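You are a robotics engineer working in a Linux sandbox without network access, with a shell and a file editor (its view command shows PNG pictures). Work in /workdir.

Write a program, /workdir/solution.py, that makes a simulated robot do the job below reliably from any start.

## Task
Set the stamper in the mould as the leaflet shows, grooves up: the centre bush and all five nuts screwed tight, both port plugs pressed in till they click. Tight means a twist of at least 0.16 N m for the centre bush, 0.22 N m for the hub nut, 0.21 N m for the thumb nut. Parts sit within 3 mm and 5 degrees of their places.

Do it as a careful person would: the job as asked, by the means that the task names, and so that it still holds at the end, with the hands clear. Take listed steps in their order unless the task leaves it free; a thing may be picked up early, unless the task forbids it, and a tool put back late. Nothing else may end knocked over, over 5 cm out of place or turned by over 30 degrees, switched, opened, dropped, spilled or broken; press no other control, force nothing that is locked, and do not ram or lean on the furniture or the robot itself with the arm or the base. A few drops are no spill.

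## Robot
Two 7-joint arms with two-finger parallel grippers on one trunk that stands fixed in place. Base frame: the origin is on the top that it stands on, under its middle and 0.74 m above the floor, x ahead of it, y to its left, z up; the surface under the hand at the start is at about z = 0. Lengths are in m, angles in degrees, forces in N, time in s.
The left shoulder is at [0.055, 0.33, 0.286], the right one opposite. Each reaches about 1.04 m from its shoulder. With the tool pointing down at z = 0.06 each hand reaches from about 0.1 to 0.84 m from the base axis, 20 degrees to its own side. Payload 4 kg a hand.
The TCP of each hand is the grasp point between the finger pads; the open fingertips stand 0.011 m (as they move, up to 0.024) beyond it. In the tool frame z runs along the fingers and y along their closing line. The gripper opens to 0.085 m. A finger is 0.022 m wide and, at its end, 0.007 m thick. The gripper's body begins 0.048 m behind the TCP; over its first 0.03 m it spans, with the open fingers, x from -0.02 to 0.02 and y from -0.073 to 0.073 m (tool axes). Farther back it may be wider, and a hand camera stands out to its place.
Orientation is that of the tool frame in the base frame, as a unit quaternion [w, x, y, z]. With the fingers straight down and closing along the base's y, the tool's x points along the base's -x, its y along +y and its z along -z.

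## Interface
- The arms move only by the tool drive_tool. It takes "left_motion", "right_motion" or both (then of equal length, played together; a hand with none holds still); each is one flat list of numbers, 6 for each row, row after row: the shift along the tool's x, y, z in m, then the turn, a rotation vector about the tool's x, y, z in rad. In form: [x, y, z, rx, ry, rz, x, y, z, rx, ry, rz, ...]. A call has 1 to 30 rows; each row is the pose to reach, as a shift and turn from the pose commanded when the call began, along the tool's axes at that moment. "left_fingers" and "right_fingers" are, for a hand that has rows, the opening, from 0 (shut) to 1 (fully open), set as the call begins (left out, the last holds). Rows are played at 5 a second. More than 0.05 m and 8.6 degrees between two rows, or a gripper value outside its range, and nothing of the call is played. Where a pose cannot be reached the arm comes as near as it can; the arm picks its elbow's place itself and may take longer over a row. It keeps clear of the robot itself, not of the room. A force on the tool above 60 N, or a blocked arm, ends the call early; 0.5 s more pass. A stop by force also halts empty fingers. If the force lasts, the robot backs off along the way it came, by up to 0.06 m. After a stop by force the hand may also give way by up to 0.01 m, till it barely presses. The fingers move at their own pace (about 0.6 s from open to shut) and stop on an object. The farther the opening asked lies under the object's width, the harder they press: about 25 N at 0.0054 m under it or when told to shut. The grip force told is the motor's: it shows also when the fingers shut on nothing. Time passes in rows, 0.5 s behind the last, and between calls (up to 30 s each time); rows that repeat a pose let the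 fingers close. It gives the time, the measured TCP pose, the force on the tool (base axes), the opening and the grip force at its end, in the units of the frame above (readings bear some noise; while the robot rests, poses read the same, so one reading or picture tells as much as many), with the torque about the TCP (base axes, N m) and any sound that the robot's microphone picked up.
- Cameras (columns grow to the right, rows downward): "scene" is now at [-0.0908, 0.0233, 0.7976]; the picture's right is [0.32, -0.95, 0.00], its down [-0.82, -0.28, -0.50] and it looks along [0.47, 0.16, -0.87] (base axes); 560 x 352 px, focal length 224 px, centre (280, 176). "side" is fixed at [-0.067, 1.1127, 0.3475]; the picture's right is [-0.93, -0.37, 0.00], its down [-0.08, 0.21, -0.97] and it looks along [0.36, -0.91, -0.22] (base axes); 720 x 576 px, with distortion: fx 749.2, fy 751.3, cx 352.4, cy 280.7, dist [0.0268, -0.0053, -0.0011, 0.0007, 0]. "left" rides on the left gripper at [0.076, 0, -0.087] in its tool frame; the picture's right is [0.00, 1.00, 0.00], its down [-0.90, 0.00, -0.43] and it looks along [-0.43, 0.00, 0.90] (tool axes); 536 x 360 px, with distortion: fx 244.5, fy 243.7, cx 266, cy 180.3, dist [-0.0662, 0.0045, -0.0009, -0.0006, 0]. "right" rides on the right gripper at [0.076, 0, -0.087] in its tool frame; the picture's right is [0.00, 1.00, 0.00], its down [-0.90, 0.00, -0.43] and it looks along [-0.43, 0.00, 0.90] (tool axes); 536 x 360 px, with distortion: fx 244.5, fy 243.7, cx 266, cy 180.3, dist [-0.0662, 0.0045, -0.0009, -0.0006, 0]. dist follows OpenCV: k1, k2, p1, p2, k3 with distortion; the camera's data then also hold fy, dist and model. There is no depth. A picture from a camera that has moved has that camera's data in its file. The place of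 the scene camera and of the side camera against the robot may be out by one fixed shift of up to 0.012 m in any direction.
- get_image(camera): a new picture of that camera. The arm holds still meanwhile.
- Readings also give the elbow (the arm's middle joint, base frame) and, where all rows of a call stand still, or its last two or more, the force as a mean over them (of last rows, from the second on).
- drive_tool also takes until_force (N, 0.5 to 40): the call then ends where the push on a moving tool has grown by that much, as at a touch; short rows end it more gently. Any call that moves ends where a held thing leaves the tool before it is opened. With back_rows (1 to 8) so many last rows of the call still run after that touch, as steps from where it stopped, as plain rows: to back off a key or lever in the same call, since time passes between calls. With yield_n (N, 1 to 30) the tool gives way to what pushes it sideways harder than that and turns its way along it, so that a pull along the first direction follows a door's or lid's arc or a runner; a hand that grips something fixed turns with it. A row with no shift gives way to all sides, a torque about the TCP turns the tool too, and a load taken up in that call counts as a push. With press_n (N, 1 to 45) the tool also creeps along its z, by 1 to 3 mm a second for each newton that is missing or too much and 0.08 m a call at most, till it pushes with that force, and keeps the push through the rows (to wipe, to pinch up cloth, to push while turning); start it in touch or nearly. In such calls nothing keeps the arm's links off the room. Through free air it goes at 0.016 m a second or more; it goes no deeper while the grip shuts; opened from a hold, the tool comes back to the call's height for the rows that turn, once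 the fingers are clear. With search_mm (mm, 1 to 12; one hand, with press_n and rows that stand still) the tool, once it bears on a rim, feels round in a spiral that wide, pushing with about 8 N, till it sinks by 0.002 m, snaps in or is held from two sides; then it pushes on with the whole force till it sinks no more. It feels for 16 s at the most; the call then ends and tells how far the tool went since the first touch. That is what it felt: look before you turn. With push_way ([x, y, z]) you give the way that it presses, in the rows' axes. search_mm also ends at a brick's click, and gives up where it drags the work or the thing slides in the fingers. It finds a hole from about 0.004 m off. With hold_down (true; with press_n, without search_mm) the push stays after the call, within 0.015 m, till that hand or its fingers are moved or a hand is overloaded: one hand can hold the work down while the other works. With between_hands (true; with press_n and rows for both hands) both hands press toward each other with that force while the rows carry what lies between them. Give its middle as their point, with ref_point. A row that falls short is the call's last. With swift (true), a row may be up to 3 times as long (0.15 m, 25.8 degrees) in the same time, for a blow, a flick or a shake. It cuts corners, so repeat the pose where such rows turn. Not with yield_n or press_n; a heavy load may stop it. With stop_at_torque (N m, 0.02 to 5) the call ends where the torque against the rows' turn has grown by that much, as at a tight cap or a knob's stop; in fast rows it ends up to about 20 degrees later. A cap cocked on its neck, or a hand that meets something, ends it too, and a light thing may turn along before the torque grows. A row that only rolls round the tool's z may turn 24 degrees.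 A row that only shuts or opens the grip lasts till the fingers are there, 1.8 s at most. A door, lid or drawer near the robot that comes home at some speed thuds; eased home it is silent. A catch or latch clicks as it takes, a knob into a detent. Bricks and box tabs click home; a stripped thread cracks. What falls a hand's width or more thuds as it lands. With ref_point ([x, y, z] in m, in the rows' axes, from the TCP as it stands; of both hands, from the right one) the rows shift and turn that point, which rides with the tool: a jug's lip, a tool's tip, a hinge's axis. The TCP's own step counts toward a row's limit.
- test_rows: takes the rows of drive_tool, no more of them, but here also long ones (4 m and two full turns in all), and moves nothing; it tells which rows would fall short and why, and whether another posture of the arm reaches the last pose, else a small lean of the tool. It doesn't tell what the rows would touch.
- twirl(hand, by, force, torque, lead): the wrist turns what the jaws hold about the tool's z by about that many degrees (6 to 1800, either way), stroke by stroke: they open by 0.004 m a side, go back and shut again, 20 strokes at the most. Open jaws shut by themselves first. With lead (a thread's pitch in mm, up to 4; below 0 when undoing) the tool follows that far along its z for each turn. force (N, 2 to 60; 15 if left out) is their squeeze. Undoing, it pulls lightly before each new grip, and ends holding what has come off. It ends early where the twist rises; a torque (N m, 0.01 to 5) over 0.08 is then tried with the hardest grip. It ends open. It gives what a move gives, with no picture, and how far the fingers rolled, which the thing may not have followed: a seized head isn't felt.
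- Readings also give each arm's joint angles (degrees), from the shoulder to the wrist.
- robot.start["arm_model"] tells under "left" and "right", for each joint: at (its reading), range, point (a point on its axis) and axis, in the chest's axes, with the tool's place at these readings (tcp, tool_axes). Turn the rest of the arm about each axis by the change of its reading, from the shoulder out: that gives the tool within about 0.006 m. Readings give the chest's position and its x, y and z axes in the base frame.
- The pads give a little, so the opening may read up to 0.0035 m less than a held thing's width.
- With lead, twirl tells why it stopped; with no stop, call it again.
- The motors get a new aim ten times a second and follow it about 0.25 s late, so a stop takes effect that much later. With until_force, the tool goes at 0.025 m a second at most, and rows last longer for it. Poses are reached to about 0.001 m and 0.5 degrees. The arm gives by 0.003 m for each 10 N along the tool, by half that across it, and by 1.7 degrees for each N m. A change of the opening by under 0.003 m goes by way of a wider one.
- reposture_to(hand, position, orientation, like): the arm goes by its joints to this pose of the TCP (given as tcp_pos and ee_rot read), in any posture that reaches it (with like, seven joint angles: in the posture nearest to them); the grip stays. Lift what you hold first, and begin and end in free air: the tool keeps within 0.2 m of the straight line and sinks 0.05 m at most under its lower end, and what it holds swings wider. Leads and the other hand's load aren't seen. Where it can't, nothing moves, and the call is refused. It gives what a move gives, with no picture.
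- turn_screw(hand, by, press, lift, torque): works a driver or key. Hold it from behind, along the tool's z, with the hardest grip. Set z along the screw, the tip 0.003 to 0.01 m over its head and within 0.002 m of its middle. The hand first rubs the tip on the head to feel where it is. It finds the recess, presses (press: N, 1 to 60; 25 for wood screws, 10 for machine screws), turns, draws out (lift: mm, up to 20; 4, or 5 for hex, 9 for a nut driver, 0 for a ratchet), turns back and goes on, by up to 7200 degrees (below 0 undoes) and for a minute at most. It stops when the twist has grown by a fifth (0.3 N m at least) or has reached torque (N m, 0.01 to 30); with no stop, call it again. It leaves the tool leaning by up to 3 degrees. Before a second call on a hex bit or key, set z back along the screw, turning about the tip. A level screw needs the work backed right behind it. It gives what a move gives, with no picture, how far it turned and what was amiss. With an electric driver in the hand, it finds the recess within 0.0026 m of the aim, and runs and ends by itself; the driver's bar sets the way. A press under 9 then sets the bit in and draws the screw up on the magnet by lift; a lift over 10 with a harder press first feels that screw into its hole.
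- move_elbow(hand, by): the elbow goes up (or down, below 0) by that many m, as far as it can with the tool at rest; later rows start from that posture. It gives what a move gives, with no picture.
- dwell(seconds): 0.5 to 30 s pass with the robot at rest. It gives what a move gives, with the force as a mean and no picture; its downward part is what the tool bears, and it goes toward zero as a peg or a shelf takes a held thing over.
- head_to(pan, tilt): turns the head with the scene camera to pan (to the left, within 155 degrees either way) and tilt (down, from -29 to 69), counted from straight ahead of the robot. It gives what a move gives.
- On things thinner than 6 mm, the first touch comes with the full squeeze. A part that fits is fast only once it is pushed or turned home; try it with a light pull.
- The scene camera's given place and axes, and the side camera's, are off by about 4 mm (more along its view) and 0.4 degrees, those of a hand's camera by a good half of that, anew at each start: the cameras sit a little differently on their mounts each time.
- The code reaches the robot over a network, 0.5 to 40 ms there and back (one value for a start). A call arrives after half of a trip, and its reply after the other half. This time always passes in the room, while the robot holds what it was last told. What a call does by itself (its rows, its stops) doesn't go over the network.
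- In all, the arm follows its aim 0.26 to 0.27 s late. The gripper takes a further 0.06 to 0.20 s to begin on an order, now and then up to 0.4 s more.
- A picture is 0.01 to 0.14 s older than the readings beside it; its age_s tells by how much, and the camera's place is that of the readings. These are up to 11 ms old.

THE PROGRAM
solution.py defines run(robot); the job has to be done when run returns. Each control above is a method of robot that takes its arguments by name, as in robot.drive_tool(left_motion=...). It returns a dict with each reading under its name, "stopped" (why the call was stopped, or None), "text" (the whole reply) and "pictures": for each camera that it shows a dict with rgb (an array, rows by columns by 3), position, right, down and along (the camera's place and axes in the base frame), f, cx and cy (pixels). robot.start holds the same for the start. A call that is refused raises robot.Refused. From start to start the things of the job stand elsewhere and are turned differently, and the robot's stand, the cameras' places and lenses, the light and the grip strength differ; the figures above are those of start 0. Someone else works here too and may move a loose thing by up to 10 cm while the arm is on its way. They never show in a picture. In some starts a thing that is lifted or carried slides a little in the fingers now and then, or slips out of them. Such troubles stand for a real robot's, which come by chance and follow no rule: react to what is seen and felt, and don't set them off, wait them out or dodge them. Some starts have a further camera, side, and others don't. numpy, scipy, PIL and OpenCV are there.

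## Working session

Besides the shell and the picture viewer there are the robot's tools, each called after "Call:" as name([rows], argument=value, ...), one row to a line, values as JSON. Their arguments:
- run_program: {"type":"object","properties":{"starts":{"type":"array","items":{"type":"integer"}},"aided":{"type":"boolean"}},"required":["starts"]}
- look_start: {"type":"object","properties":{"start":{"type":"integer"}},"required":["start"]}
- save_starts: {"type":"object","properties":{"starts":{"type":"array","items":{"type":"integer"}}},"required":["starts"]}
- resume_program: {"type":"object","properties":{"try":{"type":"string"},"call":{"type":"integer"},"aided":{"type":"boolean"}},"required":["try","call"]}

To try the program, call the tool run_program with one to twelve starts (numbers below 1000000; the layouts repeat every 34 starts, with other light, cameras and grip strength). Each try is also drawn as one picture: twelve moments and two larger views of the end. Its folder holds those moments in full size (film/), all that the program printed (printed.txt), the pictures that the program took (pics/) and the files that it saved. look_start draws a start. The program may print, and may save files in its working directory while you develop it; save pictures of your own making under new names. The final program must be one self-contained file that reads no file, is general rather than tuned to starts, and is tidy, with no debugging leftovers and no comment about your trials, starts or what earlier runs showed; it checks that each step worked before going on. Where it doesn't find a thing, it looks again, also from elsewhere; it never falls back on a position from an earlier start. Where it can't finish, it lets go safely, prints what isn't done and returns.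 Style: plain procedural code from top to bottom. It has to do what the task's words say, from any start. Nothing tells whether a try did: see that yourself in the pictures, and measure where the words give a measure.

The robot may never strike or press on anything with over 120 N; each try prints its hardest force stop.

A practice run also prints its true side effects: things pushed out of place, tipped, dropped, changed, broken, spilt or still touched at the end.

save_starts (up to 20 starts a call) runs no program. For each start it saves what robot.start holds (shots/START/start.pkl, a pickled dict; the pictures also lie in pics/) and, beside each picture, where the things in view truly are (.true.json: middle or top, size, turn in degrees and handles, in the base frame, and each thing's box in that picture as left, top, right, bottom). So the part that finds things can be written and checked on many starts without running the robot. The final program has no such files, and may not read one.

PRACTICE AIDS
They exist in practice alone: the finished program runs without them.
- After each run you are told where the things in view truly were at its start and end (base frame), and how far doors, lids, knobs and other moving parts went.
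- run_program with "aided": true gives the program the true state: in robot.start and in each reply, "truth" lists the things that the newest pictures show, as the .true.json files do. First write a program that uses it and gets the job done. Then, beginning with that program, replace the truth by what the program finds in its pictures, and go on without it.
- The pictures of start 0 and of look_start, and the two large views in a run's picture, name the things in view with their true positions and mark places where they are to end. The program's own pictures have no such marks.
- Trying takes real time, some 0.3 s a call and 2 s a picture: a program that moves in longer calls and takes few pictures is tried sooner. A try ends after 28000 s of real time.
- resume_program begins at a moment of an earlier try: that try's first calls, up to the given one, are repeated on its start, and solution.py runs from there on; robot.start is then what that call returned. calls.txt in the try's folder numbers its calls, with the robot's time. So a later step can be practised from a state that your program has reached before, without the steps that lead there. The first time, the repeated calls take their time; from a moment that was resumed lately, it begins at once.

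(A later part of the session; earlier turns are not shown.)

Call:
run_program(starts=[124,125,126,127,128,129,130,131,132,133], aided=true)

```text
start 124: the program ran to its end; ended at 2254 s after 1223 calls; force stops 0; side effects: none; picture: runs/030_start124/film.png
truly, at the start (base frame, m): guide pillar middle [0.17, 0.143, 0.053], turned 112.0 degrees; guide pillar middle [0.192, 0.087, 0.053], turned 112.0 degrees; nickel stamper middle [0.445, -0.006, 0.051], turned 97.0 degrees; centre pin middle [0.215, 0.031, 0.042], turned 112.0 degrees; clamp ring middle [0.443, -0.596, 0.031], turned -91.0 degrees; spacer sleeve middle [0.142, 0.078, 0.042], turned 112.0 degrees; spacer sleeve middle [0.161, 0.031, 0.042], turned 112.0 degrees; spacer sleeve middle [0.179, -0.015, 0.042], turned 112.0 degrees; spacer sleeve middle [0.198, -0.062, 0.042], turned 112.0 degrees; centre bush middle [0.242, -0.033, 0.053], turned 112.0 degrees; hub nut middle [0.29, -0.549, 0.033], turned 90.0 degrees; thumb nut middle [0.238, -0.499, 0.034], turned 90.0 degrees; thumb nut middle [0.238, -0.549, 0.034], turned 90.0 degrees; thumb nut middle [0.239, -0.599, 0.034], turned 90.0 degrees; thumb nut middle [0.239, -0.649, 0.034], turned 90.0 degrees; red port plug middle [0.494, -0.443, 0.017], turned 75.0 degrees
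truly, at the end (base frame, m): guide pillar middle [0.444, -0.135, 0.055], turned 62.0 degrees; guide pillar middle [0.444, -0.404, 0.055], turned 120.0 degrees; nickel stamper middle [0.36, -0.27, 0.065], turned 57.0 degrees; centre pin middle [0.359, -0.27, 0.066], turned 158.0 degrees; clamp ring middle [0.359, -0.269, 0.065], turned -90.0 degrees; spacer sleeve middle [0.277, -0.188, 0.044], turned 65.0 degrees; spacer sleeve middle [0.441, -0.352, 0.044], turned 123.0 degrees; spacer sleeve middle [0.278, -0.352, 0.044], turned 4.0 degrees; spacer sleeve middle [0.442, -0.188, 0.044], turned 82.0 degrees; centre bush middle [0.359, -0.27, 0.055], turned 119.0 degrees; hub nut middle [0.359, -0.27, 0.078], turned 113.0 degrees; thumb nut middle [0.441, -0.188, 0.087], turned 152.0 degrees; thumb nut middle [0.277, -0.352, 0.079], turned 105.0 degrees; thumb nut middle [0.441, -0.352, 0.087], turned 94.0 degrees; thumb nut middle [0.277, -0.188, 0.087], turned 157.0 degrees; red port plug middle [0.314, -0.135, 0.031], turned -178.0 degrees
The stamper is set.

start 125: the program ran to its end; ended at 1738 s after 966 calls; force stops 0; side effects: none; picture: runs/030_start125/film.png
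truly, at the start (base frame, m): guide pillar middle [0.244, 0.637, 0.053], turned 66.0 degrees; guide pillar middle [0.22, 0.582, 0.053], turned 66.0 degrees; nickel stamper middle [0.42, 0.484, 0.051], turned 85.0 degrees; centre pin middle [0.196, 0.527, 0.042], turned 66.0 degrees; clamp ring middle [0.411, -0.091, 0.031], turned -95.0 degrees; spacer sleeve middle [0.178, 0.612, 0.042], turned 66.0 degrees; spacer sleeve middle [0.158, 0.566, 0.042], turned 66.0 degrees; spacer sleeve middle [0.138, 0.52, 0.042], turned 66.0 degrees; spacer sleeve middle [0.117, 0.474, 0.042], turned 66.0 degrees; centre bush middle [0.169, 0.463, 0.053], turned 66.0 degrees; hub nut middle [0.191, 0.053, 0.033], turned 103.0 degrees; thumb nut middle [0.129, 0.089, 0.034], turned 103.0 degrees; thumb nut middle [0.14, 0.041, 0.034], turned 103.0 degrees; thumb nut middle [0.151, -0.008, 0.034], turned 103.0 degrees; thumb nut middle [0.163, -0.057, 0.034], turned 103.0 degrees; red port plug middle [0.264, -0.254, 0.017], turned 95.0 degrees
truly, at the end (base frame, m): guide pillar middle [0.444, 0.365, 0.055], turned -40.0 degrees; guide pillar middle [0.444, 0.095, 0.055], turned -139.0 degrees; nickel stamper middle [0.359, 0.231, 0.065], turned 19.0 degrees; centre pin middle [0.359, 0.23, 0.066], turned 46.0 degrees; clamp ring middle [0.358, 0.23, 0.065], turned -90.0 degrees; spacer sleeve middle [0.277, 0.312, 0.044], turned -39.0 degrees; spacer sleeve middle [0.44, 0.148, 0.044], turned 6.0 degrees; spacer sleeve middle [0.276, 0.148, 0.044], turned -5.0 degrees; spacer sleeve middle [0.442, 0.312, 0.044], turned -36.0 degrees; centre bush middle [0.359, 0.23, 0.055], turned -3.0 degrees; hub nut middle [0.359, 0.23, 0.078], turned 1.0 degrees; thumb nut middle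 [0.441, 0.312, 0.087], turned 101.0 degrees; thumb nut middle [0.277, 0.148, 0.087], turned 132.0 degrees; thumb nut middle [0.441, 0.148, 0.087], turned -17.0 degrees; thumb nut middle [0.277, 0.312, 0.087], turned 89.0 degrees; red port plug middle [0.314, 0.365, 0.031], turned 176.0 degrees
The stamper is set.

start 126: the program ran to its end; ended at 1894 s after 1044 calls; force stops 0; side effects: none; picture: runs/030_start126/film.png
truly, at the start (base frame, m): guide pillar middle [0.194, 0.169, 0.053], turned 87.0 degrees; guide pillar middle [0.191, 0.109, 0.053], turned 87.0 degrees; nickel stamper middle [0.393, 0.117, 0.051], turned 89.0 degrees; centre pin middle [0.189, 0.049, 0.042], turned 87.0 degrees; clamp ring middle [0.449, -0.48, 0.031], turned -90.0 degrees; spacer sleeve middle [0.142, 0.121, 0.042], turned 87.0 degrees; spacer sleeve middle [0.14, 0.072, 0.042], turned 87.0 degrees; spacer sleeve middle [0.137, 0.022, 0.042], turned 87.0 degrees; spacer sleeve middle [0.135, -0.028, 0.042], turned 87.0 degrees; centre bush middle [0.18, -0.04, 0.053], turned 65.0 degrees; hub nut middle [0.298, -0.432, 0.033], turned 88.0 degrees; thumb nut middle [0.248, -0.38, 0.034], turned 88.0 degrees; thumb nut middle [0.246, -0.43, 0.034], turned 88.0 degrees; thumb nut middle [0.245, -0.48, 0.034], turned 88.0 degrees; thumb nut middle [0.243, -0.53, 0.034], turned 88.0 degrees; red port plug middle [0.355, -0.649, 0.017], turned -78.0 degrees
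truly, at the end (base frame, m): guide pillar middle [0.444, -0.034, 0.055], turned 139.0 degrees; guide pillar middle [0.444, -0.305, 0.055], turned 24.0 degrees; nickel stamper middle [0.358, -0.17, 0.065], turned 74.0 degrees; centre pin middle [0.359, -0.17, 0.066], turned 74.0 degrees; clamp ring middle [0.359, -0.169, 0.065], turned 0.0 degrees; spacer sleeve middle [0.277, -0.088, 0.044], turned 37.0 degrees; spacer sleeve middle [0.442, -0.252, 0.044], turned 8.0 degrees; spacer sleeve middle [0.277, -0.252, 0.044], turned 97.0 degrees; spacer sleeve middle [0.441, -0.089, 0.044], turned 8.0 degrees; centre bush middle [0.359, -0.17, 0.055], turned 57.0 degrees; hub nut middle [0.359, -0.17, 0.078], turned 148.0 degrees; thumb nut middle [0.441, -0.088, 0.087], turned 83.0 degrees; thumb nut middle [0.277, -0.252, 0.087], turned 157.0 degrees; thumb nut middle [0.441, -0.252, 0.087], turned 112.0 degrees; thumb nut middle [0.277, -0.088, 0.087], turned 95.0 degrees; red port plug middle [0.314, -0.035, 0.031], turned 69.0 degrees
The stamper is set.

start 127: the program ran to its end; ended at 2672 s after 1433 calls; force stops 0; side effects: none; picture: runs/030_start127/film.png
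truly, at the start (base frame, m): guide pillar middle [0.188, 0.169, 0.053], turned 106.0 degrees; guide pillar middle [0.205, 0.112, 0.053], turned 106.0 degrees; nickel stamper middle [0.443, 0.061, 0.051], turned 80.0 degrees; centre pin middle [0.222, 0.054, 0.042], turned 106.0 degrees; clamp ring middle [0.46, -0.619, 0.031], turned -81.0 degrees; spacer sleeve middle [0.154, 0.107, 0.042], turned 106.0 degrees; spacer sleeve middle [0.168, 0.059, 0.042], turned 106.0 degrees; spacer sleeve middle [0.182, 0.011, 0.042], turned 106.0 degrees; spacer sleeve middle [0.197, -0.037, 0.042], turned 106.0 degrees; centre bush middle [0.244, -0.013, 0.053], turned 106.0 degrees; hub nut middle [0.252, -0.686, 0.033], turned 113.0 degrees; thumb nut middle [0.156, -0.5, 0.034], turned 111.0 degrees; thumb nut middle [0.174, -0.547, 0.034], turned 111.0 degrees; thumb nut middle [0.192, -0.594, 0.034], turned 111.0 degrees; thumb nut middle [0.21, -0.64, 0.034], turned 111.0 degrees; red port plug middle [0.318, -0.559, 0.011], turned 117.0 degrees
truly, at the end (base frame, m): guide pillar middle [0.443, -0.15, 0.065], turned 49.0 degrees; guide pillar middle [0.445, -0.405, 0.055], turned -18.0 degrees; nickel stamper middle [0.36, -0.27, 0.065], turned 42.0 degrees; centre pin middle [0.359, -0.27, 0.066], turned 46.0 degrees; clamp ring middle [0.36, -0.269, 0.065], turned 0.0 degrees; spacer sleeve middle [0.277, -0.188, 0.044], turned 39.0 degrees; spacer sleeve middle [0.441, -0.351, 0.044], turned 108.0 degrees; spacer sleeve middle [0.278, -0.352, 0.044], turned 111.0 degrees; spacer sleeve middle [0.441, -0.188, 0.044], turned 39.0 degrees; centre bush middle [0.359, -0.27, 0.055], turned -103.0 degrees; hub nut middle [0.359, -0.27, 0.078], turned 76.0 degrees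; thumb nut middle [0.441, -0.188, 0.087], turned -168.0 degrees; thumb nut middle [0.277, -0.352, 0.079], turned 140.0 degrees; thumb nut middle [0.441, -0.352, 0.087], turned 169.0 degrees; thumb nut middle [0.277, -0.188, 0.087], turned 111.0 degrees; red port plug middle [0.314, -0.135, 0.031], turned 162.0 degrees
The stamper is set.

start 128: the program ran to its end; ended at 1946 s after 1085 calls; force stops 0; side effects: none; picture: runs/030_start128/film.png
truly, at the start (base frame, m): guide pillar middle [0.293, 0.476, 0.053], turned 84.0 degrees; guide pillar middle [0.286, 0.416, 0.053], turned 84.0 degrees; nickel stamper middle [0.486, 0.365, 0.051], turned 93.0 degrees; centre pin middle [0.28, 0.357, 0.042], turned 84.0 degrees; clamp ring middle [0.449, -0.28, 0.031], turned -90.0 degrees; spacer sleeve middle [0.238, 0.431, 0.042], turned 84.0 degrees; spacer sleeve middle [0.232, 0.382, 0.042], turned 84.0 degrees; spacer sleeve middle [0.227, 0.332, 0.042], turned 84.0 degrees; spacer sleeve middle [0.222, 0.282, 0.042], turned 84.0 degrees; centre bush middle [0.277, 0.307, 0.053], turned 2.0 degrees; hub nut middle [0.258, -0.268, 0.033], turned 104.0 degrees; thumb nut middle [0.195, -0.232, 0.034], turned 104.0 degrees; thumb nut middle [0.207, -0.281, 0.034], turned 104.0 degrees; thumb nut middle [0.219, -0.329, 0.034], turned 104.0 degrees; thumb nut middle [0.231, -0.378, 0.034], turned 104.0 degrees; red port plug middle [0.37, -0.515, 0.017], turned -130.0 degrees
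truly, at the end (base frame, m): guide pillar middle [0.444, 0.165, 0.055], turned 114.0 degrees; guide pillar middle [0.444, -0.105, 0.055], turned 40.0 degrees; nickel stamper middle [0.359, 0.031, 0.065], turned 29.0 degrees; centre pin middle [0.359, 0.03, 0.066], turned 81.0 degrees; clamp ring middle [0.359, 0.03, 0.065], turned -90.0 degrees; spacer sleeve middle [0.277, 0.112, 0.044], turned 21.0 degrees; spacer sleeve middle [0.441, -0.052, 0.044], turned -36.0 degrees; spacer sleeve middle [0.276, -0.052, 0.044], turned 138.0 degrees; spacer sleeve middle [0.44, 0.112, 0.044], turned 35.0 degrees; centre bush middle [0.359, 0.03, 0.055], turned -38.0 degrees; hub nut middle [0.359, 0.03, 0.078], turned 85.0 degrees; thumb nut middle [0.441, 0.112, 0.087], turned -168.0 degrees; thumb nut middle [0.277, -0.052, 0.087], turned 123.0 degrees; thumb nut middle [0.441, -0.052, 0.087], turned 138.0 degrees; thumb nut middle [0.277, 0.112, 0.087], turned -63.0 degrees; red port plug middle [0.314, 0.165, 0.031], turned -33.0 degrees
The stamper is set.

start 129: the program ran to its end; ended at 2047 s after 1146 calls; force stops 0; side effects: none; picture: runs/030_start129/film.png
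truly, at the start (base frame, m): guide pillar middle [0.235, 0.335, 0.053], turned 93.0 degrees; guide pillar middle [0.238, 0.275, 0.053], turned 93.0 degrees; nickel stamper middle [0.471, 0.273, 0.051], turned 94.0 degrees; centre pin middle [0.241, 0.215, 0.042], turned 93.0 degrees; clamp ring middle [0.435, -0.379, 0.031], turned -91.0 degrees; spacer sleeve middle [0.188, 0.283, 0.042], turned 93.0 degrees; spacer sleeve middle [0.19, 0.233, 0.042], turned 93.0 degrees; spacer sleeve middle [0.193, 0.183, 0.042], turned 93.0 degrees; spacer sleeve middle [0.196, 0.133, 0.042], turned 93.0 degrees; centre bush middle [0.181, 0.337, 0.053], turned 131.0 degrees; hub nut middle [0.265, -0.336, 0.033], turned 84.0 degrees; thumb nut middle [0.219, -0.281, 0.034], turned 84.0 degrees; thumb nut middle [0.214, -0.33, 0.034], turned 84.0 degrees; thumb nut middle [0.208, -0.38, 0.034], turned 84.0 degrees; thumb nut middle [0.203, -0.43, 0.034], turned 84.0 degrees; red port plug middle [0.188, -0.179, 0.017], turned 153.0 degrees
truly, at the end (base frame, m): guide pillar middle [0.444, 0.066, 0.055], turned -45.0 degrees; guide pillar middle [0.444, -0.205, 0.055], turned 34.0 degrees; nickel stamper middle [0.359, -0.069, 0.065], turned 54.0 degrees; centre pin middle [0.359, -0.07, 0.066], turned -87.0 degrees; clamp ring middle [0.359, -0.069, 0.065], turned 0.0 degrees; spacer sleeve middle [0.278, 0.012, 0.044], turned -8.0 degrees; spacer sleeve middle [0.441, -0.152, 0.044], turned -26.0 degrees; spacer sleeve middle [0.277, -0.152, 0.044], turned -4.0 degrees; spacer sleeve middle [0.441, 0.013, 0.044], turned 173.0 degrees; centre bush middle [0.359, -0.07, 0.055], turned 44.0 degrees; hub nut middle [0.359, -0.07, 0.078], turned -165.0 degrees; thumb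 nut middle [0.441, 0.012, 0.087], turned 123.0 degrees; thumb nut middle [0.277, -0.152, 0.087], turned -134.0 degrees; thumb nut middle [0.441, -0.152, 0.087], turned 115.0 degrees; thumb nut middle [0.277, 0.012, 0.087], turned 109.0 degrees; red port plug middle [0.314, 0.065, 0.031], turned 62.0 degrees
The stamper is set.

start 130: the program ran to its end; ended at 350 s after 251 calls; force stops 1, the hardest at 60 N; side effects: none; picture: runs/030_start130/film.png
truly, at the start (base frame, m): guide pillar middle [0.223, 0.359, 0.053], turned 91.0 degrees; guide pillar middle [0.223, 0.299, 0.053], turned 91.0 degrees; nickel stamper middle [0.403, 0.269, 0.051], turned 65.0 degrees; centre pin middle [0.224, 0.239, 0.042], turned 91.0 degrees; clamp ring middle [0.456, -0.406, 0.031], turned -88.0 degrees; spacer sleeve middle [0.173, 0.308, 0.042], turned 91.0 degrees; spacer sleeve middle [0.174, 0.258, 0.042], turned 91.0 degrees; spacer sleeve middle [0.175, 0.208, 0.042], turned 91.0 degrees; spacer sleeve middle [0.175, 0.158, 0.042], turned 91.0 degrees; centre bush middle [0.227, 0.169, 0.053], turned 91.0 degrees; hub nut middle [0.292, -0.411, 0.033], turned 166.0 degrees; thumb nut middle [0.23, -0.299, 0.034], turned 93.0 degrees; thumb nut middle [0.233, -0.349, 0.034], turned 93.0 degrees; thumb nut middle [0.236, -0.399, 0.034], turned 93.0 degrees; thumb nut middle [0.239, -0.449, 0.034], turned 93.0 degrees; red port plug middle [0.17, -0.335, 0.017], turned -4.0 degrees
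truly, at the end (base frame, m): guide pillar middle [0.223, 0.359, 0.053], turned 91.0 degrees; guide pillar middle [0.223, 0.299, 0.053], turned 91.0 degrees; nickel stamper middle [0.403, 0.269, 0.051], turned 65.0 degrees; centre pin middle [0.224, 0.239, 0.042], turned 91.0 degrees; clamp ring middle [0.456, -0.406, 0.031], turned -88.0 degrees; spacer sleeve middle [0.173, 0.308, 0.042], turned 91.0 degrees; spacer sleeve middle [0.174, 0.258, 0.042], turned 91.0 degrees; spacer sleeve middle [0.175, 0.208, 0.042], turned 91.0 degrees; spacer sleeve middle [0.175, 0.158, 0.042], turned 91.0 degrees; centre bush middle [0.701, 0.312, 0.027], turned -113.0 degrees; hub nut middle [0.292, -0.411, 0.033], turned 166.0 degrees; thumb nut middle [0.23, -0.299, 0.034], turned 93.0 degrees; thumb nut middle [0.233, -0.349, 0.034], turned 93.0 degrees; thumb nut middle [0.236, -0.399, 0.034], turned 93.0 degrees; thumb nut middle [0.239, -0.449, 0.034], turned 93.0 degrees; red port plug middle [0.17, -0.335, 0.017], turned -4.0 degrees
Stopped: the right arm cannot be moved out of the way.
The right hand stays where it is: the right arm cannot be moved out of the way.
Not done: bush, stamper, hub nut, pin, sleeve, sleeve, sleeve, sleeve, ring, thumb nut, thumb nut, thumb nut, thumb nut, pillar, pillar, red plug, blue plug.

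start 131: the program ran to its end; ended at 1829 s after 1022 calls; force stops 0; side effects: none; picture: runs/030_start131/film.png
truly, at the start (base frame, m): guide pillar middle [0.277, 0.622, 0.053], turned 56.0 degrees; guide pillar middle [0.243, 0.573, 0.053], turned 56.0 degrees; nickel stamper middle [0.456, 0.557, 0.051], turned 92.0 degrees; centre pin middle [0.209, 0.523, 0.042], turned 56.0 degrees; clamp ring middle [0.445, -0.058, 0.031], turned -95.0 degrees; spacer sleeve middle [0.208, 0.609, 0.042], turned 56.0 degrees; spacer sleeve middle [0.179, 0.568, 0.042], turned 56.0 degrees; spacer sleeve middle [0.151, 0.527, 0.042], turned 56.0 degrees; spacer sleeve middle [0.123, 0.486, 0.042], turned 56.0 degrees; centre bush middle [0.198, 0.481, 0.053], turned 149.0 degrees; hub nut middle [0.288, 0.005, 0.033], turned -13.0 degrees; thumb nut middle [0.227, 0.022, 0.034], turned 91.0 degrees; thumb nut middle [0.228, -0.028, 0.034], turned 91.0 degrees; thumb nut middle [0.23, -0.078, 0.034], turned 91.0 degrees; thumb nut middle [0.231, -0.128, 0.034], turned 91.0 degrees; red port plug middle [0.135, -0.062, 0.017], turned -59.0 degrees
truly, at the end (base frame, m): guide pillar middle [0.444, 0.365, 0.055], turned -65.0 degrees; guide pillar middle [0.444, 0.095, 0.055], turned 175.0 degrees; nickel stamper middle [0.359, 0.229, 0.065], turned 42.0 degrees; centre pin middle [0.359, 0.23, 0.066], turned 23.0 degrees; clamp ring middle [0.359, 0.23, 0.065], turned -90.0 degrees; spacer sleeve middle [0.277, 0.311, 0.044], turned -85.0 degrees; spacer sleeve middle [0.441, 0.147, 0.044], turned 106.0 degrees; spacer sleeve middle [0.277, 0.149, 0.044], turned 100.0 degrees; spacer sleeve middle [0.441, 0.312, 0.044], turned 13.0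 degrees; centre bush middle [0.359, 0.23, 0.055], turned -143.0 degrees; hub nut middle [0.359, 0.23, 0.078], turned -31.0 degrees; thumb nut middle [0.441, 0.312, 0.087], turned -178.0 degrees; thumb nut middle [0.277, 0.148, 0.087], turned 150.0 degrees; thumb nut middle [0.441, 0.148, 0.087], turned 166.0 degrees; thumb nut middle [0.277, 0.312, 0.087], turned 106.0 degrees; red port plug middle [0.314, 0.365, 0.031], turned 111.0 degrees
The stamper is set.

start 132: the program ran to its end; ended at 1884 s after 1068 calls; force stops 0; side effects: none; picture: runs/030_start132/film.png
truly, at the start (base frame, m): guide pillar middle [0.266, 0.297, 0.053], turned 98.0 degrees; guide pillar middle [0.274, 0.237, 0.053], turned 98.0 degrees; nickel stamper middle [0.449, 0.211, 0.051], turned 91.0 degrees; centre pin middle [0.282, 0.178, 0.042], turned 98.0 degrees; clamp ring middle [0.449, -0.445, 0.031], turned -90.0 degrees; spacer sleeve middle [0.223, 0.24, 0.042], turned 98.0 degrees; spacer sleeve middle [0.23, 0.191, 0.042], turned 98.0 degrees; spacer sleeve middle [0.237, 0.141, 0.042], turned 98.0 degrees; spacer sleeve middle [0.244, 0.092, 0.042], turned 98.0 degrees; centre bush middle [0.294, 0.109, 0.053], turned 98.0 degrees; hub nut middle [0.298, -0.384, 0.033], turned 88.0 degrees; thumb nut middle [0.248, -0.332, 0.034], turned 88.0 degrees; thumb nut middle [0.246, -0.382, 0.034], turned 88.0 degrees; thumb nut middle [0.243, -0.432, 0.034], turned 88.0 degrees; thumb nut middle [0.241, -0.482, 0.034], turned 88.0 degrees; red port plug middle [0.17, -0.532, 0.017], turned 44.0 degrees
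truly, at the end (base frame, m): guide pillar middle [0.444, 0.015, 0.055], turned 158.0 degrees; guide pillar middle [0.444, -0.254, 0.055], turned 28.0 degrees; nickel stamper middle [0.359, -0.121, 0.065], turned 29.0 degrees; centre pin middle [0.359, -0.12, 0.066], turned 61.0 degrees; clamp ring middle [0.359, -0.12, 0.065], turned -90.0 degrees; spacer sleeve middle [0.277, -0.038, 0.044], turned -171.0 degrees; spacer sleeve middle [0.442, -0.202, 0.044], turned 90.0 degrees; spacer sleeve middle [0.277, -0.202, 0.044], turned 72.0 degrees; spacer sleeve middle [0.44, -0.038, 0.044], turned 38.0 degrees; centre bush middle [0.359, -0.12, 0.055], turned 86.0 degrees; hub nut middle [0.359, -0.12, 0.078], turned 52.0 degrees; thumb nut middle [0.441, -0.038, 0.087], turned 138.0 degrees; thumb nut middle [0.277, -0.202, 0.087], turned -179.0 degrees; thumb nut middle [0.441, -0.202, 0.087], turned -26.0 degrees; thumb nut middle [0.277, -0.038, 0.087], turned 177.0 degrees; red port plug middle [0.314, 0.015, 0.031], turned 151.0 degrees
The stamper is set.

start 133: the program ran to its end; ended at 2285 s after 1161 calls; force stops 0; side effects: none; picture: runs/030_start133/film.png
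truly, at the start (base frame, m): guide pillar middle [0.247, 0.087, 0.053], turned 69.0 degrees; guide pillar middle [0.226, 0.03, 0.053], turned 69.0 degrees; nickel stamper middle [0.422, -0.023, 0.051], turned 89.0 degrees; centre pin middle [0.205, -0.026, 0.042], turned 69.0 degrees; clamp ring middle [0.471, -0.619, 0.031], turned -94.0 degrees; spacer sleeve middle [0.183, 0.057, 0.042], turned 69.0 degrees; spacer sleeve middle [0.165, 0.011, 0.042], turned 69.0 degrees; spacer sleeve middle [0.147, -0.036, 0.042], turned 69.0 degrees; spacer sleeve middle [0.13, -0.083, 0.042], turned 69.0 degrees; centre bush middle [0.187, -0.112, 0.053], turned -22.0 degrees; hub nut middle [0.289, -0.54, 0.033], turned 86.0 degrees; thumb nut middle [0.241, -0.486, 0.034], turned 86.0 degrees; thumb nut middle [0.237, -0.536, 0.034], turned 86.0 degrees; thumb nut middle [0.234, -0.586, 0.034], turned 86.0 degrees; thumb nut middle [0.23, -0.636, 0.034], turned 86.0 degrees; red port plug middle [0.146, -0.598, 0.017], turned -180.0 degrees
truly, at the end (base frame, m): guide pillar middle [0.444, -0.134, 0.055], turned 0.0 degrees; guide pillar middle [0.444, -0.405, 0.055], turned 168.0 degrees; nickel stamper middle [0.359, -0.271, 0.065], turned 66.0 degrees; centre pin middle [0.359, -0.27, 0.066], turned -173.0 degrees; clamp ring middle [0.359, -0.269, 0.065], turned 90.0 degrees; spacer sleeve middle [0.277, -0.188, 0.044], turned 73.0 degrees; spacer sleeve middle [0.441, -0.352, 0.044], turned 7.0 degrees; spacer sleeve middle [0.278, -0.352, 0.044], turned -118.0 degrees; spacer sleeve middle [0.44, -0.188, 0.044], turned 17.0 degrees; centre bush middle [0.359, -0.27, 0.055], turned -73.0 degrees; hub nut middle [0.359, -0.27, 0.078], turned 15.0 degrees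; thumb nut middle [0.441, -0.188, 0.087], turned 135.0 degrees; thumb nut middle [0.277, -0.352, 0.079], turned 119.0 degrees; thumb nut middle [0.441, -0.352, 0.087], turned 130.0 degrees; thumb nut middle [0.277, -0.188, 0.087], turned -176.0 degrees; red port plug middle [0.314, -0.135, 0.031], turned -60.0 degrees
The stamper is set.
```

```bash
cd /workdir; dev/F 030 3 | cut -c1-220
```

```text
124 blue plug (-45, -135)
2038: [#1096 0.95 178,-535,17 t2] r-8>z18 p.92 m.68 held DROP put g.26
2080: [#1126 0.79 317,-412,39 t90] dragT
2106: [#1143 0.79 324,-424,40 t91] r-11>z11 p.73 m.42 held m.67 m.63 put
2152: [#1171 0.81 316,10,12 t91] r-1>z11 p.82 m.71 held m.77 put
2200: [#1197 0.82 436,228,11 t88] r38>z18 p.83 m.93 held m.84 put g.73 pressT

127 pillar (85, 135) r0>z10 p.86 m.67 held DROP put g.42e17
1789: no(#919 0.33) scan scan scan scan no(#1082 0.23) FAILED the pillar is nowhere within sight and reach
127 blue plug (-45, -135)
2424: [#1290 0.98 260,-770,17 t1] r-0>z18 p.98 m.68 held DROP noput
2469: scan [#1331 0.96 342,-479,18 t179] r-50>z11 p.85 MISS
2523: no(-) scan [#1376 0.96 414,-494,18 t179] r-46>z11 p.86 m.72 held m.72 put
2613: [#1404 0.84 480,-47,12 t92] r37>z18 p.84 m.86 held m.84 put g.79 pressT

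129 bush (0, 0) r-8>z33 p.92 m.86 held DROP noput
181: scan [#126 0.84 337,260,15 t89/90 e1] l-26>z15 p.81 MISS
240: [#152 0.87 333,258,16 t88/90 e2] l-22>z15 p.81 m.70 held m.73 put
283: [#176 0.86 339,391,15 t89/90 e1] l-39>z33 p.87 m.82e3 held m.85e6 m.86e6 sank m.96e7 m.96e7 sank put g.87e4
378: [#225 0.84 359,-70,59 t1/0 e1] screwT pressT
130 bush (0, 0) l-8>z33 p.93 m.92 held DROP noput
185: scan scan [#170 0.82 276,185,15 t89/90 e1] R-19>z0 p.86 m.82e3 held m.83e3 put
302: REFUSED test_rows row 11 goes too far REFUSED test_rows row 11 goes too far REFUSED test_rows 1.542414 is not a number from -1.5 to 1.5 REFUSED test_rows 1.537883 is not a number from -1.5 to 1.5 REFUSED test_rows r

132 blue plug (-45, -135)
1682: [#956 0.94 309,-598,17 t1] r0>z18 p.95 m.69 held DROP noput
1718: scan [#995 0.81 349,-310,11 t89] R9>z11 p.81 MISS
1769: [#1009 0.78 347,-311,12 t93] R-27>z11 p.88 m.67 held m.68 put
1814: [#1033 0.86 500,102,12 t92] r42>z18 p.77 m.81 held m.77 sank put g.78 pressT

133 pillar (85, -135) r0>z10 p.76 m.55 held DROP put g.07e144
1751: no(#830 0.26) scan [#856 0.74 422,-542,12 t89/90 e1] dragT
1816: [#875 0.79 422,-539,11 t90/90 e3] dragT
1850: [#894 0.88 423,-533,11 t90/90 e1] dragT
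1878: [#910 0.83 423,-528,11 t90/90 e1] dragT
1902: [#926 0.88 426,-510,12 t89/90 e1] r-29>z10 p.69 m.53 held m.55 search put g.93e4
1959: [#956 0.77 444,-406,55 t0/0 e1]
133 blue plug (-45, -135)
2083: [#1044 1.02 282,-771,17 t0] r0>z18 p.97 m.73 held DROP noput
2118: scan [#1079 0.86 363,-520,12 t90] r30>z18 p.84 m.85 held m.58 m.76 m.67 m.76 noput m.90 put
2197: [#1123 0.91 341,211,11 t90] r35>z18 p.88 m.78 held m.69 sank put g.76 pressT

116 drops
```

```bash
cd /workdir; cat src/2_motion.py
```

```text
# ---------------------------------------------------------------------------------------------
# What the arms can reach, and what is in their way
# ---------------------------------------------------------------------------------------------

MAP_CELL, MAP_CORNER, MAP_SHAPE = 0.002, np.array([-0.2, -1.1]), (1100, 600)


def relief(margins, *without, keep_out=True):
    """Height maps of the bench with all things known but those given, one for each margin around them.

    For moving they also hold the zones to keep out of; for seeing, the robot's own feet.
    """
    bodies = [placed(thing['pose'], piece) for thing in state['things']
              if thing['pose'] is not None and id(thing) not in map(id, without) for piece in pieces(thing['kind'])]
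    if keep_out and state['mould']['pose'] is not None:
        # Behind the mat is a wall; beside it stand other benches.
        around = [block((425, 900), (-1500, 1500), (0, 2000))]
        around += [block((-400, 600), (side * 680, side * 1500), (0, 190)) for side in (1, -1)]
        bodies += [placed(state['mould']['pose'], piece) for piece in around]
    if not keep_out:
        bodies += [drum(*state[hand]['shoulder'][:2] / MM, 48, 0, 300) for hand in HANDS] + [drum(0, 0, 55, 0, 110)]
    heights = np.zeros(MAP_SHAPE, np.float32)
    for body in sorted(bodies, key=lambda points: points[:, 2].max()):
        corners = np.round((body[:, :2] - MAP_CORNER) / MAP_CELL).astype(np.int32)
        cv2.fillConvexPoly(heights, cv2.convexHull(corners), float(body[:, 2].max()))
    return [widened(heights, margin) for margin in margins]


def widened(heights, margin):
    return cv2.dilate(heights, cv2.getStructuringElement(cv2.MORPH_ELLIPSE, (2 * round(margin / MAP_CELL) + 1,) * 2))


def height_at(heights, points):
    cells = np.round((points[..., :2] - MAP_CORNER) / MAP_CELL).astype(int)
    return heights[cells[..., 1].clip(0, MAP_SHAPE[0] - 1), cells[..., 0].clip(0, MAP_SHAPE[1] - 1)]


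def headroom(heights, poses, points):
    """For each pose, how far the lowest of the points that ride with it stays over the relief."""
    points = placed(poses, points)
    return (points[..., 2] - height_at(heights, points)).min(-1)


def to_polar(hand, poses):
    """Poses as the wrist's distance and bearing from the shoulder, height, twist, lean and roll."""
    wrist = poses[..., :3, 3] - WRIST_TO_TCP * poses[..., :3, 2] - state[hand]['shoulder']
    bearing = angle_of(wrist[..., 1], wrist[..., 0])
    azimuth = angle_of(poses[..., 0, 1], -poses[..., 1, 1])
    return np.stack([length(wrist[..., :2]), bearing, poses[..., 2, 3], wrap(azimuth - bearing),
                     angle_of(poses[..., 2, 0], -poses[..., 2, 2]),
                     -np.degrees(np.arcsin(poses[..., 2, 1]))], -1)


def from_polar(hand, polar):
    distance, bearing, z, twist, lean, roll = np.moveaxis(np.asarray(polar, float), -1, 0)
    poses = attitude(bearing + twist, lean, roll)
    wrist = state[hand]['shoulder'][:2] + np.stack([distance * cos(bearing), distance * sin(bearing)], -1)
    poses[..., :2, 3] = wrist + WRIST_TO_TCP * poses[..., :2, 2]
    poses[..., 2, 3] = z
    return poses


def posture(hand, poses):
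    """With the elbow up: how many degrees the joints keep from their ends, and the elbow's place."""
    along, across = poses[:, :3, 2], poses[:, :3, 0]
    wrist = poses[:, :3, 3] - WRIST_TO_TCP * along - state[hand]['shoulder']
    out, up = unit(wrist * [1, 1, 0]), np.array([0, 0, 1.0])
    fold = (length(wrist) ** 2 - UPPER_ARM ** 2 - FOREARM ** 2) / (2 * UPPER_ARM * FOREARM)
    j4 = np.degrees(np.arccos(fold.clip(-1, 1)))
    j2 = (angle_of(length(wrist[:, :2]), wrist[:, 2])
          - angle_of(FOREARM * sin(j4), UPPER_ARM + FOREARM * cos(j4)))
    forearm = sin(j2 + j4)[:, None] * out + cos(j2 + j4)[:, None] * up
    sideways = np.cross(up, out)
    j5 = angle_of(dot(along, sideways), dot(along, np.cross(sideways, forearm)))
    j6 = np.degrees(np.arccos(dot(along, forearm).clip(-1, 1)))
    j7 = angle_of(dot(across, np.cross(along, forearm)), dot(across, forearm))
    _, bearing, _, twist, _, _ = to_polar(hand, poses).T
    slack = np.min([100 + SIDE[hand] * bearing, 144.7 - j4, j4 - 10, 100 - abs(j5), 113 - j6, j6 - 12,
                    160 - abs(j7), 170 - abs(twist)], 0)
    return slack, state[hand]['shoulder'] + UPPER_ARM * (sin(j2)[:, None] * out + cos(j2)[:, None] * up)


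def distance_to_rod(points, start, end):
    way = np.subtract(end, start)
    share = (dot(points - start, way) / dot(way, way)).clip(0, 1)
    return length(points - start - share[..., None] * way)


def body_clearance(hand, poses, points, elbows):
    """For each pose, how far the points that ride with the tool keep from the robot itself and the window sill."""
    points = placed(poses, points)
    rods = [(state[h]['shoulder'] * [1, 1, 0], state[h]['shoulder'], 0.05) for h in HANDS]
    rods += [(state[hand]['shoulder'], elbows[:, None], 0.05),
             ((0, 0, 0), (0, 0, 0.05), 0.055), ((0, 0, 0.09), (0.07, 0, 0.09), 0.03),
             ((0, 0, 0.1), (-0.1, 0, 0.8), 0.03)]
    if state['mould']['pose'] is not None:
        rods.append((*placed(state['mould']['pose'], block(580, (-1500, 1500), 330)), 0.2))
    return np.min([distance_to_rod(points, a, b).min(-1) - radius for a, b, radius in rods], 0)


def strain(hand, poses, gaps, maps):
    """How awkward each pose of the tool is: infinite where it cannot or must not be taken."""
    slack, elbows = posture(hand, poses)
    points = hand_points(gaps)
    cost = np.where((slack > 0) & (tilt_of(poses) > 85), np.interp(slack, [0, 3, 15], [8, 1, 0]), np.inf)
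    cost += ((180 - tilt_of(poses)) / 45) ** 4 + (to_polar(hand, poses)[:, 3] / 140) ** 4
    for heights, price, every in zip(maps[:1] + maps, (np.inf, np.inf, 3, 1), (7, 1, 3, 3)):
        able = np.isfinite(cost)
        cost[able] += np.where(headroom(heights, poses[able], points[::every]) > 0.0005, 0, price)
    able = np.isfinite(cost)
    if able.any():
        clearance = body_clearance(hand, poses[able], points[::3], elbows[able])
        cost[able] += np.where(clearance > 0.003, 6 * np.maximum(0, 1 - clearance / 0.06) ** 2, np.inf)
    return cost


def effort(hand, poses, start=None):
    """A small cost for the way from the start (or from where the hand is) to each pose."""
    change = abs(to_polar(hand, poses) - to_polar(hand, state[hand]['pose'] if start is None else start))
    return change[..., 1] / 100 + change[..., 3] / 200


def row_marks(path):
    """How many full rows it takes to each pose of a path."""
    rows = np.maximum(length(np.diff(path[:, :3, 3], axis=0)) / 0.044, angle_between(path[:-1], path[1:]) / 8)
    return np.r_[0, np.cumsum(rows + 1e-6)]


def in_rows(path, pace):
    """Rows along a path of poses at that share of full speed, easing in and out."""
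    marks = row_marks(path) / pace
    shares = np.r_[0.5, np.ones(max(0, int(np.ceil(marks[-1] - 1.15)))), 0.5, 0.15]
    at = np.interp(np.cumsum(shares) / shares.sum() * marks[-1], marks, np.arange(len(path)))
    before = np.minimum(at.astype(int), len(path) - 2)
    return np.array([between(path[i], path[i + 1], t - i) for i, t in zip(before, at)])


def between(start, end, share):
    spin = Rotation.from_matrix(start[:3, :3].T @ end[:3, :3]).as_rotvec()
    pose = start @ nudge(np.r_[0, 0, 0, share * spin])
    pose[:3, 3] += share * (end[:3, 3] - start[:3, 3])
    return pose


def riders(gaps, load):
    """Points of the hand and of what it holds, in the tool frame."""
    points = hand_points(gaps)[::3]
    if load is None:
        return points
    body = np.vstack(pieces(load['kind']))
    body[:, 2] -= 0.2 * length(body[:, :2])  # a wide part may tip in the fingers
    return np.vstack([points, placed(load['in hand'], body)])


def routes(hand, start, goal, gaps, load, choosy=True):
    """Rows of the ways from start to goal that swing about the shoulder and pass over everything, shortest first.

    If choosy, only those that keep within the arm's reach and well clear of the robot itself.
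    """
    points = riders(gaps, load)
    heights, = relief([0.014], load)
    first, last = to_polar(hand, start), to_polar(hand, goal)
    share = np.linspace(0, 1, 61)[:, None]
    bulge = np.minimum(1, 4 * np.minimum(share, 1 - share))[:, 0]
    found = []
    for distance in (None, 0.3, 0.42, 0.55):
        polar = first + (last - first) * share
        if distance:
            polar[:, 3:] = (first + (last - first) * (2 * share - 0.5).clip(0, 1))[:, 3:]
            polar[:, 0] += bulge * (distance - polar[:, 0])
        path = from_polar(hand, polar)
        needed, marks = path[:, 2, 3] + 0.015 - headroom(heights, path, points), row_marks(path)
        needed = np.where(abs(marks - marks[:, None]) < 0.8, needed, 0).max(1).clip(path[:, 2, 3])
        path[:, 2, 3] = np.minimum(np.maximum.accumulate(needed), np.maximum.accumulate(needed[::-1])[::-1])
        path = np.concatenate([[start], path, [goal]])
        slack, elbows = posture(hand, path)
        clearance = body_clearance(hand, path, points, elbows)
        easy = slack.min() >= min(-3, slack[0] - 1) and clearance.min() >= min(0.03, *clearance[[0, -1]] - 0.004)
        if easy or not choosy:
            found.append(in_rows(path, 0.4 if load else 1))
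    return sorted(found, key=len)


# ---------------------------------------------------------------------------------------------
# Moving
# ---------------------------------------------------------------------------------------------

def reading(hand, name):
    return np.array(state['readings'][f'{hand}_{name}'], float)[()]


def position_of(hand):
    return reading(hand, 'tcp_pos') - state[hand]['bias']


def as_rows(hand, poses):
    """The rows that take a hand through the poses, from the pose commanded now."""
    steps = inverse(state[hand]['pose']) @ np.asarray(poses)
    return np.c_[steps[:, :3, 3], Rotation.from_matrix(steps[:, :3, :3]).as_rotvec()]


def motion(hand, rows):
    return {f'{hand}_motion': rows.round(6).ravel().tolist()}


def camera_pose(picture):
    pose = shift(*picture['position'])
    pose[:3, :3] = np.column_stack([picture['right'], picture['down'], picture['along']])
    return pose


def tool_pose(picture):
    """The tool's pose, from the place of its camera."""
    pose = camera_pose(picture) @ inverse(CAMERA_MOUNT)
    pose[:3, :3] = Rotation.from_matrix(pose[:3, :3]).as_matrix()
    return pose


def take_over_pose(hand, doubt):
    """Takes the measured pose as the commanded one, which it is to within the doubt."""
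    state[hand]['pose'] = tool_pose(state['robot'].get_image(camera=hand)['pictures'][hand])
    state[hand]['variance'] = doubt ** 2


def drive(hand, poses, gap=None, **options):
    """Plays the poses as rows. Gives why the call ended early, or None."""
    arm, poses = state[hand], np.asarray(poses)
    if gap is not None:
        options[f'{hand}_fingers'] = float(gap / FULL_GAP)
    for part in np.array_split(poses, -(-len(poses) // 30)):
        track = np.concatenate([[arm['pose']], part])
        reply = state['readings'] = state['robot'].drive_tool(**motion(hand, as_rows(hand, part)), **options)
        state['clicks'] += any(word in str(reply.get('heard')) for word in ('snap', 'click'))
        stop = reply['stopped'] or ('out of reach' if 'out of reach' in reply['text'] else None)
        arm['pose'] = part[-1].copy()
        if stop and "row's line" in stop:
            arm['pose'][2, 3] = position_of(hand)[2] - 0.0003 * reading(hand, 'wrist_force')[2]
        elif stop or 'press_n' in options:
            take_over_pose(hand, 0.0003 if stop else 0.002)
            arm['pose'][2, 3] -= 0 if stop else 0.00035 * reading(hand, 'wrist_force')[2]
        else:
            # The tool rests scattered about the commanded pose, the more so the faster it came.
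            steps = length(np.diff(track[:, :3, 3], axis=0))
            arm['variance'] += (0.0015 * steps.sum()) ** 2
            if steps.sum() > 0.003 and length(reading(hand, 'wrist_force')) < 5:
                scatter = 0.0005 if steps[-3:].max() < 0.0035 else 0.0013
                gain = arm['variance'] / (arm['variance'] + scatter ** 2)
                arm['pose'][:3, 3] += gain * (position_of(hand) - arm['pose'][:3, 3])
                arm['variance'] *= 1 - gain
        if stop:
            return stop
    return None


def glide(hand, goal, step=0.02, **options):
    """Goes straight to the goal in even rows."""
    start = state[hand]['pose']
    count = int(max(length(goal[:3, 3] - start[:3, 3]) / step, angle_between(start, goal) / 6)) + 1
    return drive(hand, [between(start, goal, (i + 1) / count) for i in range(count)], **options)


def above(pose, by):
    return shift(z=by) @ pose


def downward(hand):
    return (-state[hand]['pose'][2, :3]).tolist()


def rise(hand, by, **options):
    return glide(hand, above(state[hand]['pose'], by), 0.012, **options)


def lower(hand, goal, step=0.012, **options):
    """Comes down on the goal from right above it, the last few millimetres slowly."""
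    way = max(0, state[hand]['pose'][2, 3] - goal[2, 3])
    heights = np.r_[np.arange(0, min(way, 0.006), min(step, 0.002)), np.arange(0.006, way, step), way]
    return drive(hand, above(goal, heights[::-1]), **options)


def set_fingers(hand, gap):
    """Opens or shuts the fingers, and gives the opening that they come to."""
    drive(hand, [state[hand]['pose']], gap)
    return float(reading(hand, 'finger_gap'))


def holds(hand):
    part = state[hand]['load']
    return part is not None and abs(reading(hand, 'finger_gap') - part['gaps'][0]) < 0.004


def playable(hand, *legs):
    """Whether the robot says that it can take the hand along these legs from where it is."""
    rows = as_rows(hand, [pose for leg in legs for pose in leg[::-max(3, -(-len(leg) // 12))][::-1]])
    # The test takes turns at face value: they have to run on past half a turn, and end before a full one.
    for i in range(1, len(rows)):
        onward = rows[i, 3:] - 2 * np.pi * unit(rows[i, 3:])
        if length(onward - rows[i - 1, 3:]) < length(rows[i, 3:] - rows[i - 1, 3:]):
            rows[i, 3:] = onward
    rows = rows[np.maximum.accumulate(length(rows[:, 3:])) < 5.2]
    try:
        reply = state['robot'].test_rows(**motion(hand, rows))
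    except state['robot'].Refused:
        return False
    return f'{hand} hand would fall short' not in reply


def straighten(hand):
    """Brings the elbow, which wanders off to one side as the hand swings and turns, back over the arm."""
    arm = state[hand]
    _, elbows = posture(hand, arm['pose'][None])
    if abs(reading(hand, 'joint angles')[2]) < 40 and length(elbows[0] - reading(hand, 'elbow')) < 0.15:
        return
    room = headroom(relief([0.04], arm['load'])[0], arm['pose'], riders((0, FULL_GAP), arm['load']))
    if room < 0.05:
        rise(hand, min(0.05 - room, 0.12))
    _, bearing, _, twist, _, _ = -SIDE[hand] * to_polar(hand, arm['pose'])
    try:
        state['readings'] = state['robot'].reposture_to(
            hand=hand, position=(arm['pose'][:3, 3] + arm['bias']).tolist(), like=[bearing, 25, 0, 90, 0, 65, twist],
            orientation=np.roll(Rotation.from_matrix(arm['pose'][:3, :3]).as_quat(), 1).tolist())
        take_over_pose(hand, 0.001)
    except state['robot'].Refused:
        pass


def travel(hand, goal, gap=None, then=()):
    """Takes the hand through the air to the goal, if it can go on from there along the legs in `then`."""
    arm = state[hand]
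    straighten(hand)
    gaps = [reading(hand, 'finger_gap')] + [gap] * (gap is not None)
    for rows in routes(hand, arm['pose'], goal, gaps, arm['load']):
        if not state[OTHER[hand]]['parked']:
            park(OTHER[hand])
        if playable(hand, rows, *then):
            arm['parked'] = False
            return drive(hand, rows, gap) is None
        if then and playable(hand, rows):
            break
    return False


def unwind(hand):
    """Rolls the wrist back toward the middle of its range."""
    roll = -SIDE[hand] * reading(hand, 'joint angles')[6]
    if abs(roll) > 80:
        drive(hand, state[hand]['pose'] @ turn('z', np.sign(roll) * np.arange(20, abs(roll) - 40, 20)))


def park(hand):
    """Swings an arm out to its own side, clear of the bench and of the other arm."""
    arm = state[hand]
    goal = from_polar(hand, [0.42, 100 * SIDE[hand], 0.25, 0, 0, 0])
    for attempt in range(5):
        straighten(hand)
        for rows in routes(hand, arm['pose'], goal, [reading(hand, 'finger_gap')], arm['load'], choosy=not attempt):
            if playable(hand, rows):
                arm['parked'] = drive(hand, rows) is None
                break
        if arm['parked']:
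            return
        rise(hand, 0.04)
        unwind(hand)
        polar = to_polar(hand, arm['pose'])
        polar[:2] += np.clip([0.42, 0] - polar[:2], [-0.03, -15], [0.03, 15])
        glide(hand, from_polar(hand, polar), until_force=10)
    raise RuntimeError(f'the {hand} arm cannot be moved out of the way')


def go_to_best(hands, poses, cost, gaps, maps, over):
    """Takes one of the hands so far over the handiest of the poses. Gives that hand and pose, or None twice.

    An empty hand opens to the widest of the gaps on its way.
    """
    costs = cost + np.array([strain(hand, poses, gaps, maps) + effort(hand, poses) + 2 * state[hand]['parked']
                             for hand in hands])
    for _ in range(12):
        which, best = np.unravel_index(np.argmin(costs), costs.shape)
        hand, pose = hands[which], poses[best]
        if np.isinf(costs[which, best]) or state[hand]['load'] and not holds(hand):
            break
        if travel(hand, above(pose, over), None if state[hand]['load'] else max(gaps), then=[[pose]]):
            return hand, pose
        costs[which] += 3 * (angle_between(poses, pose) < 35)
        costs[which, best] = np.inf
    return None, None
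```

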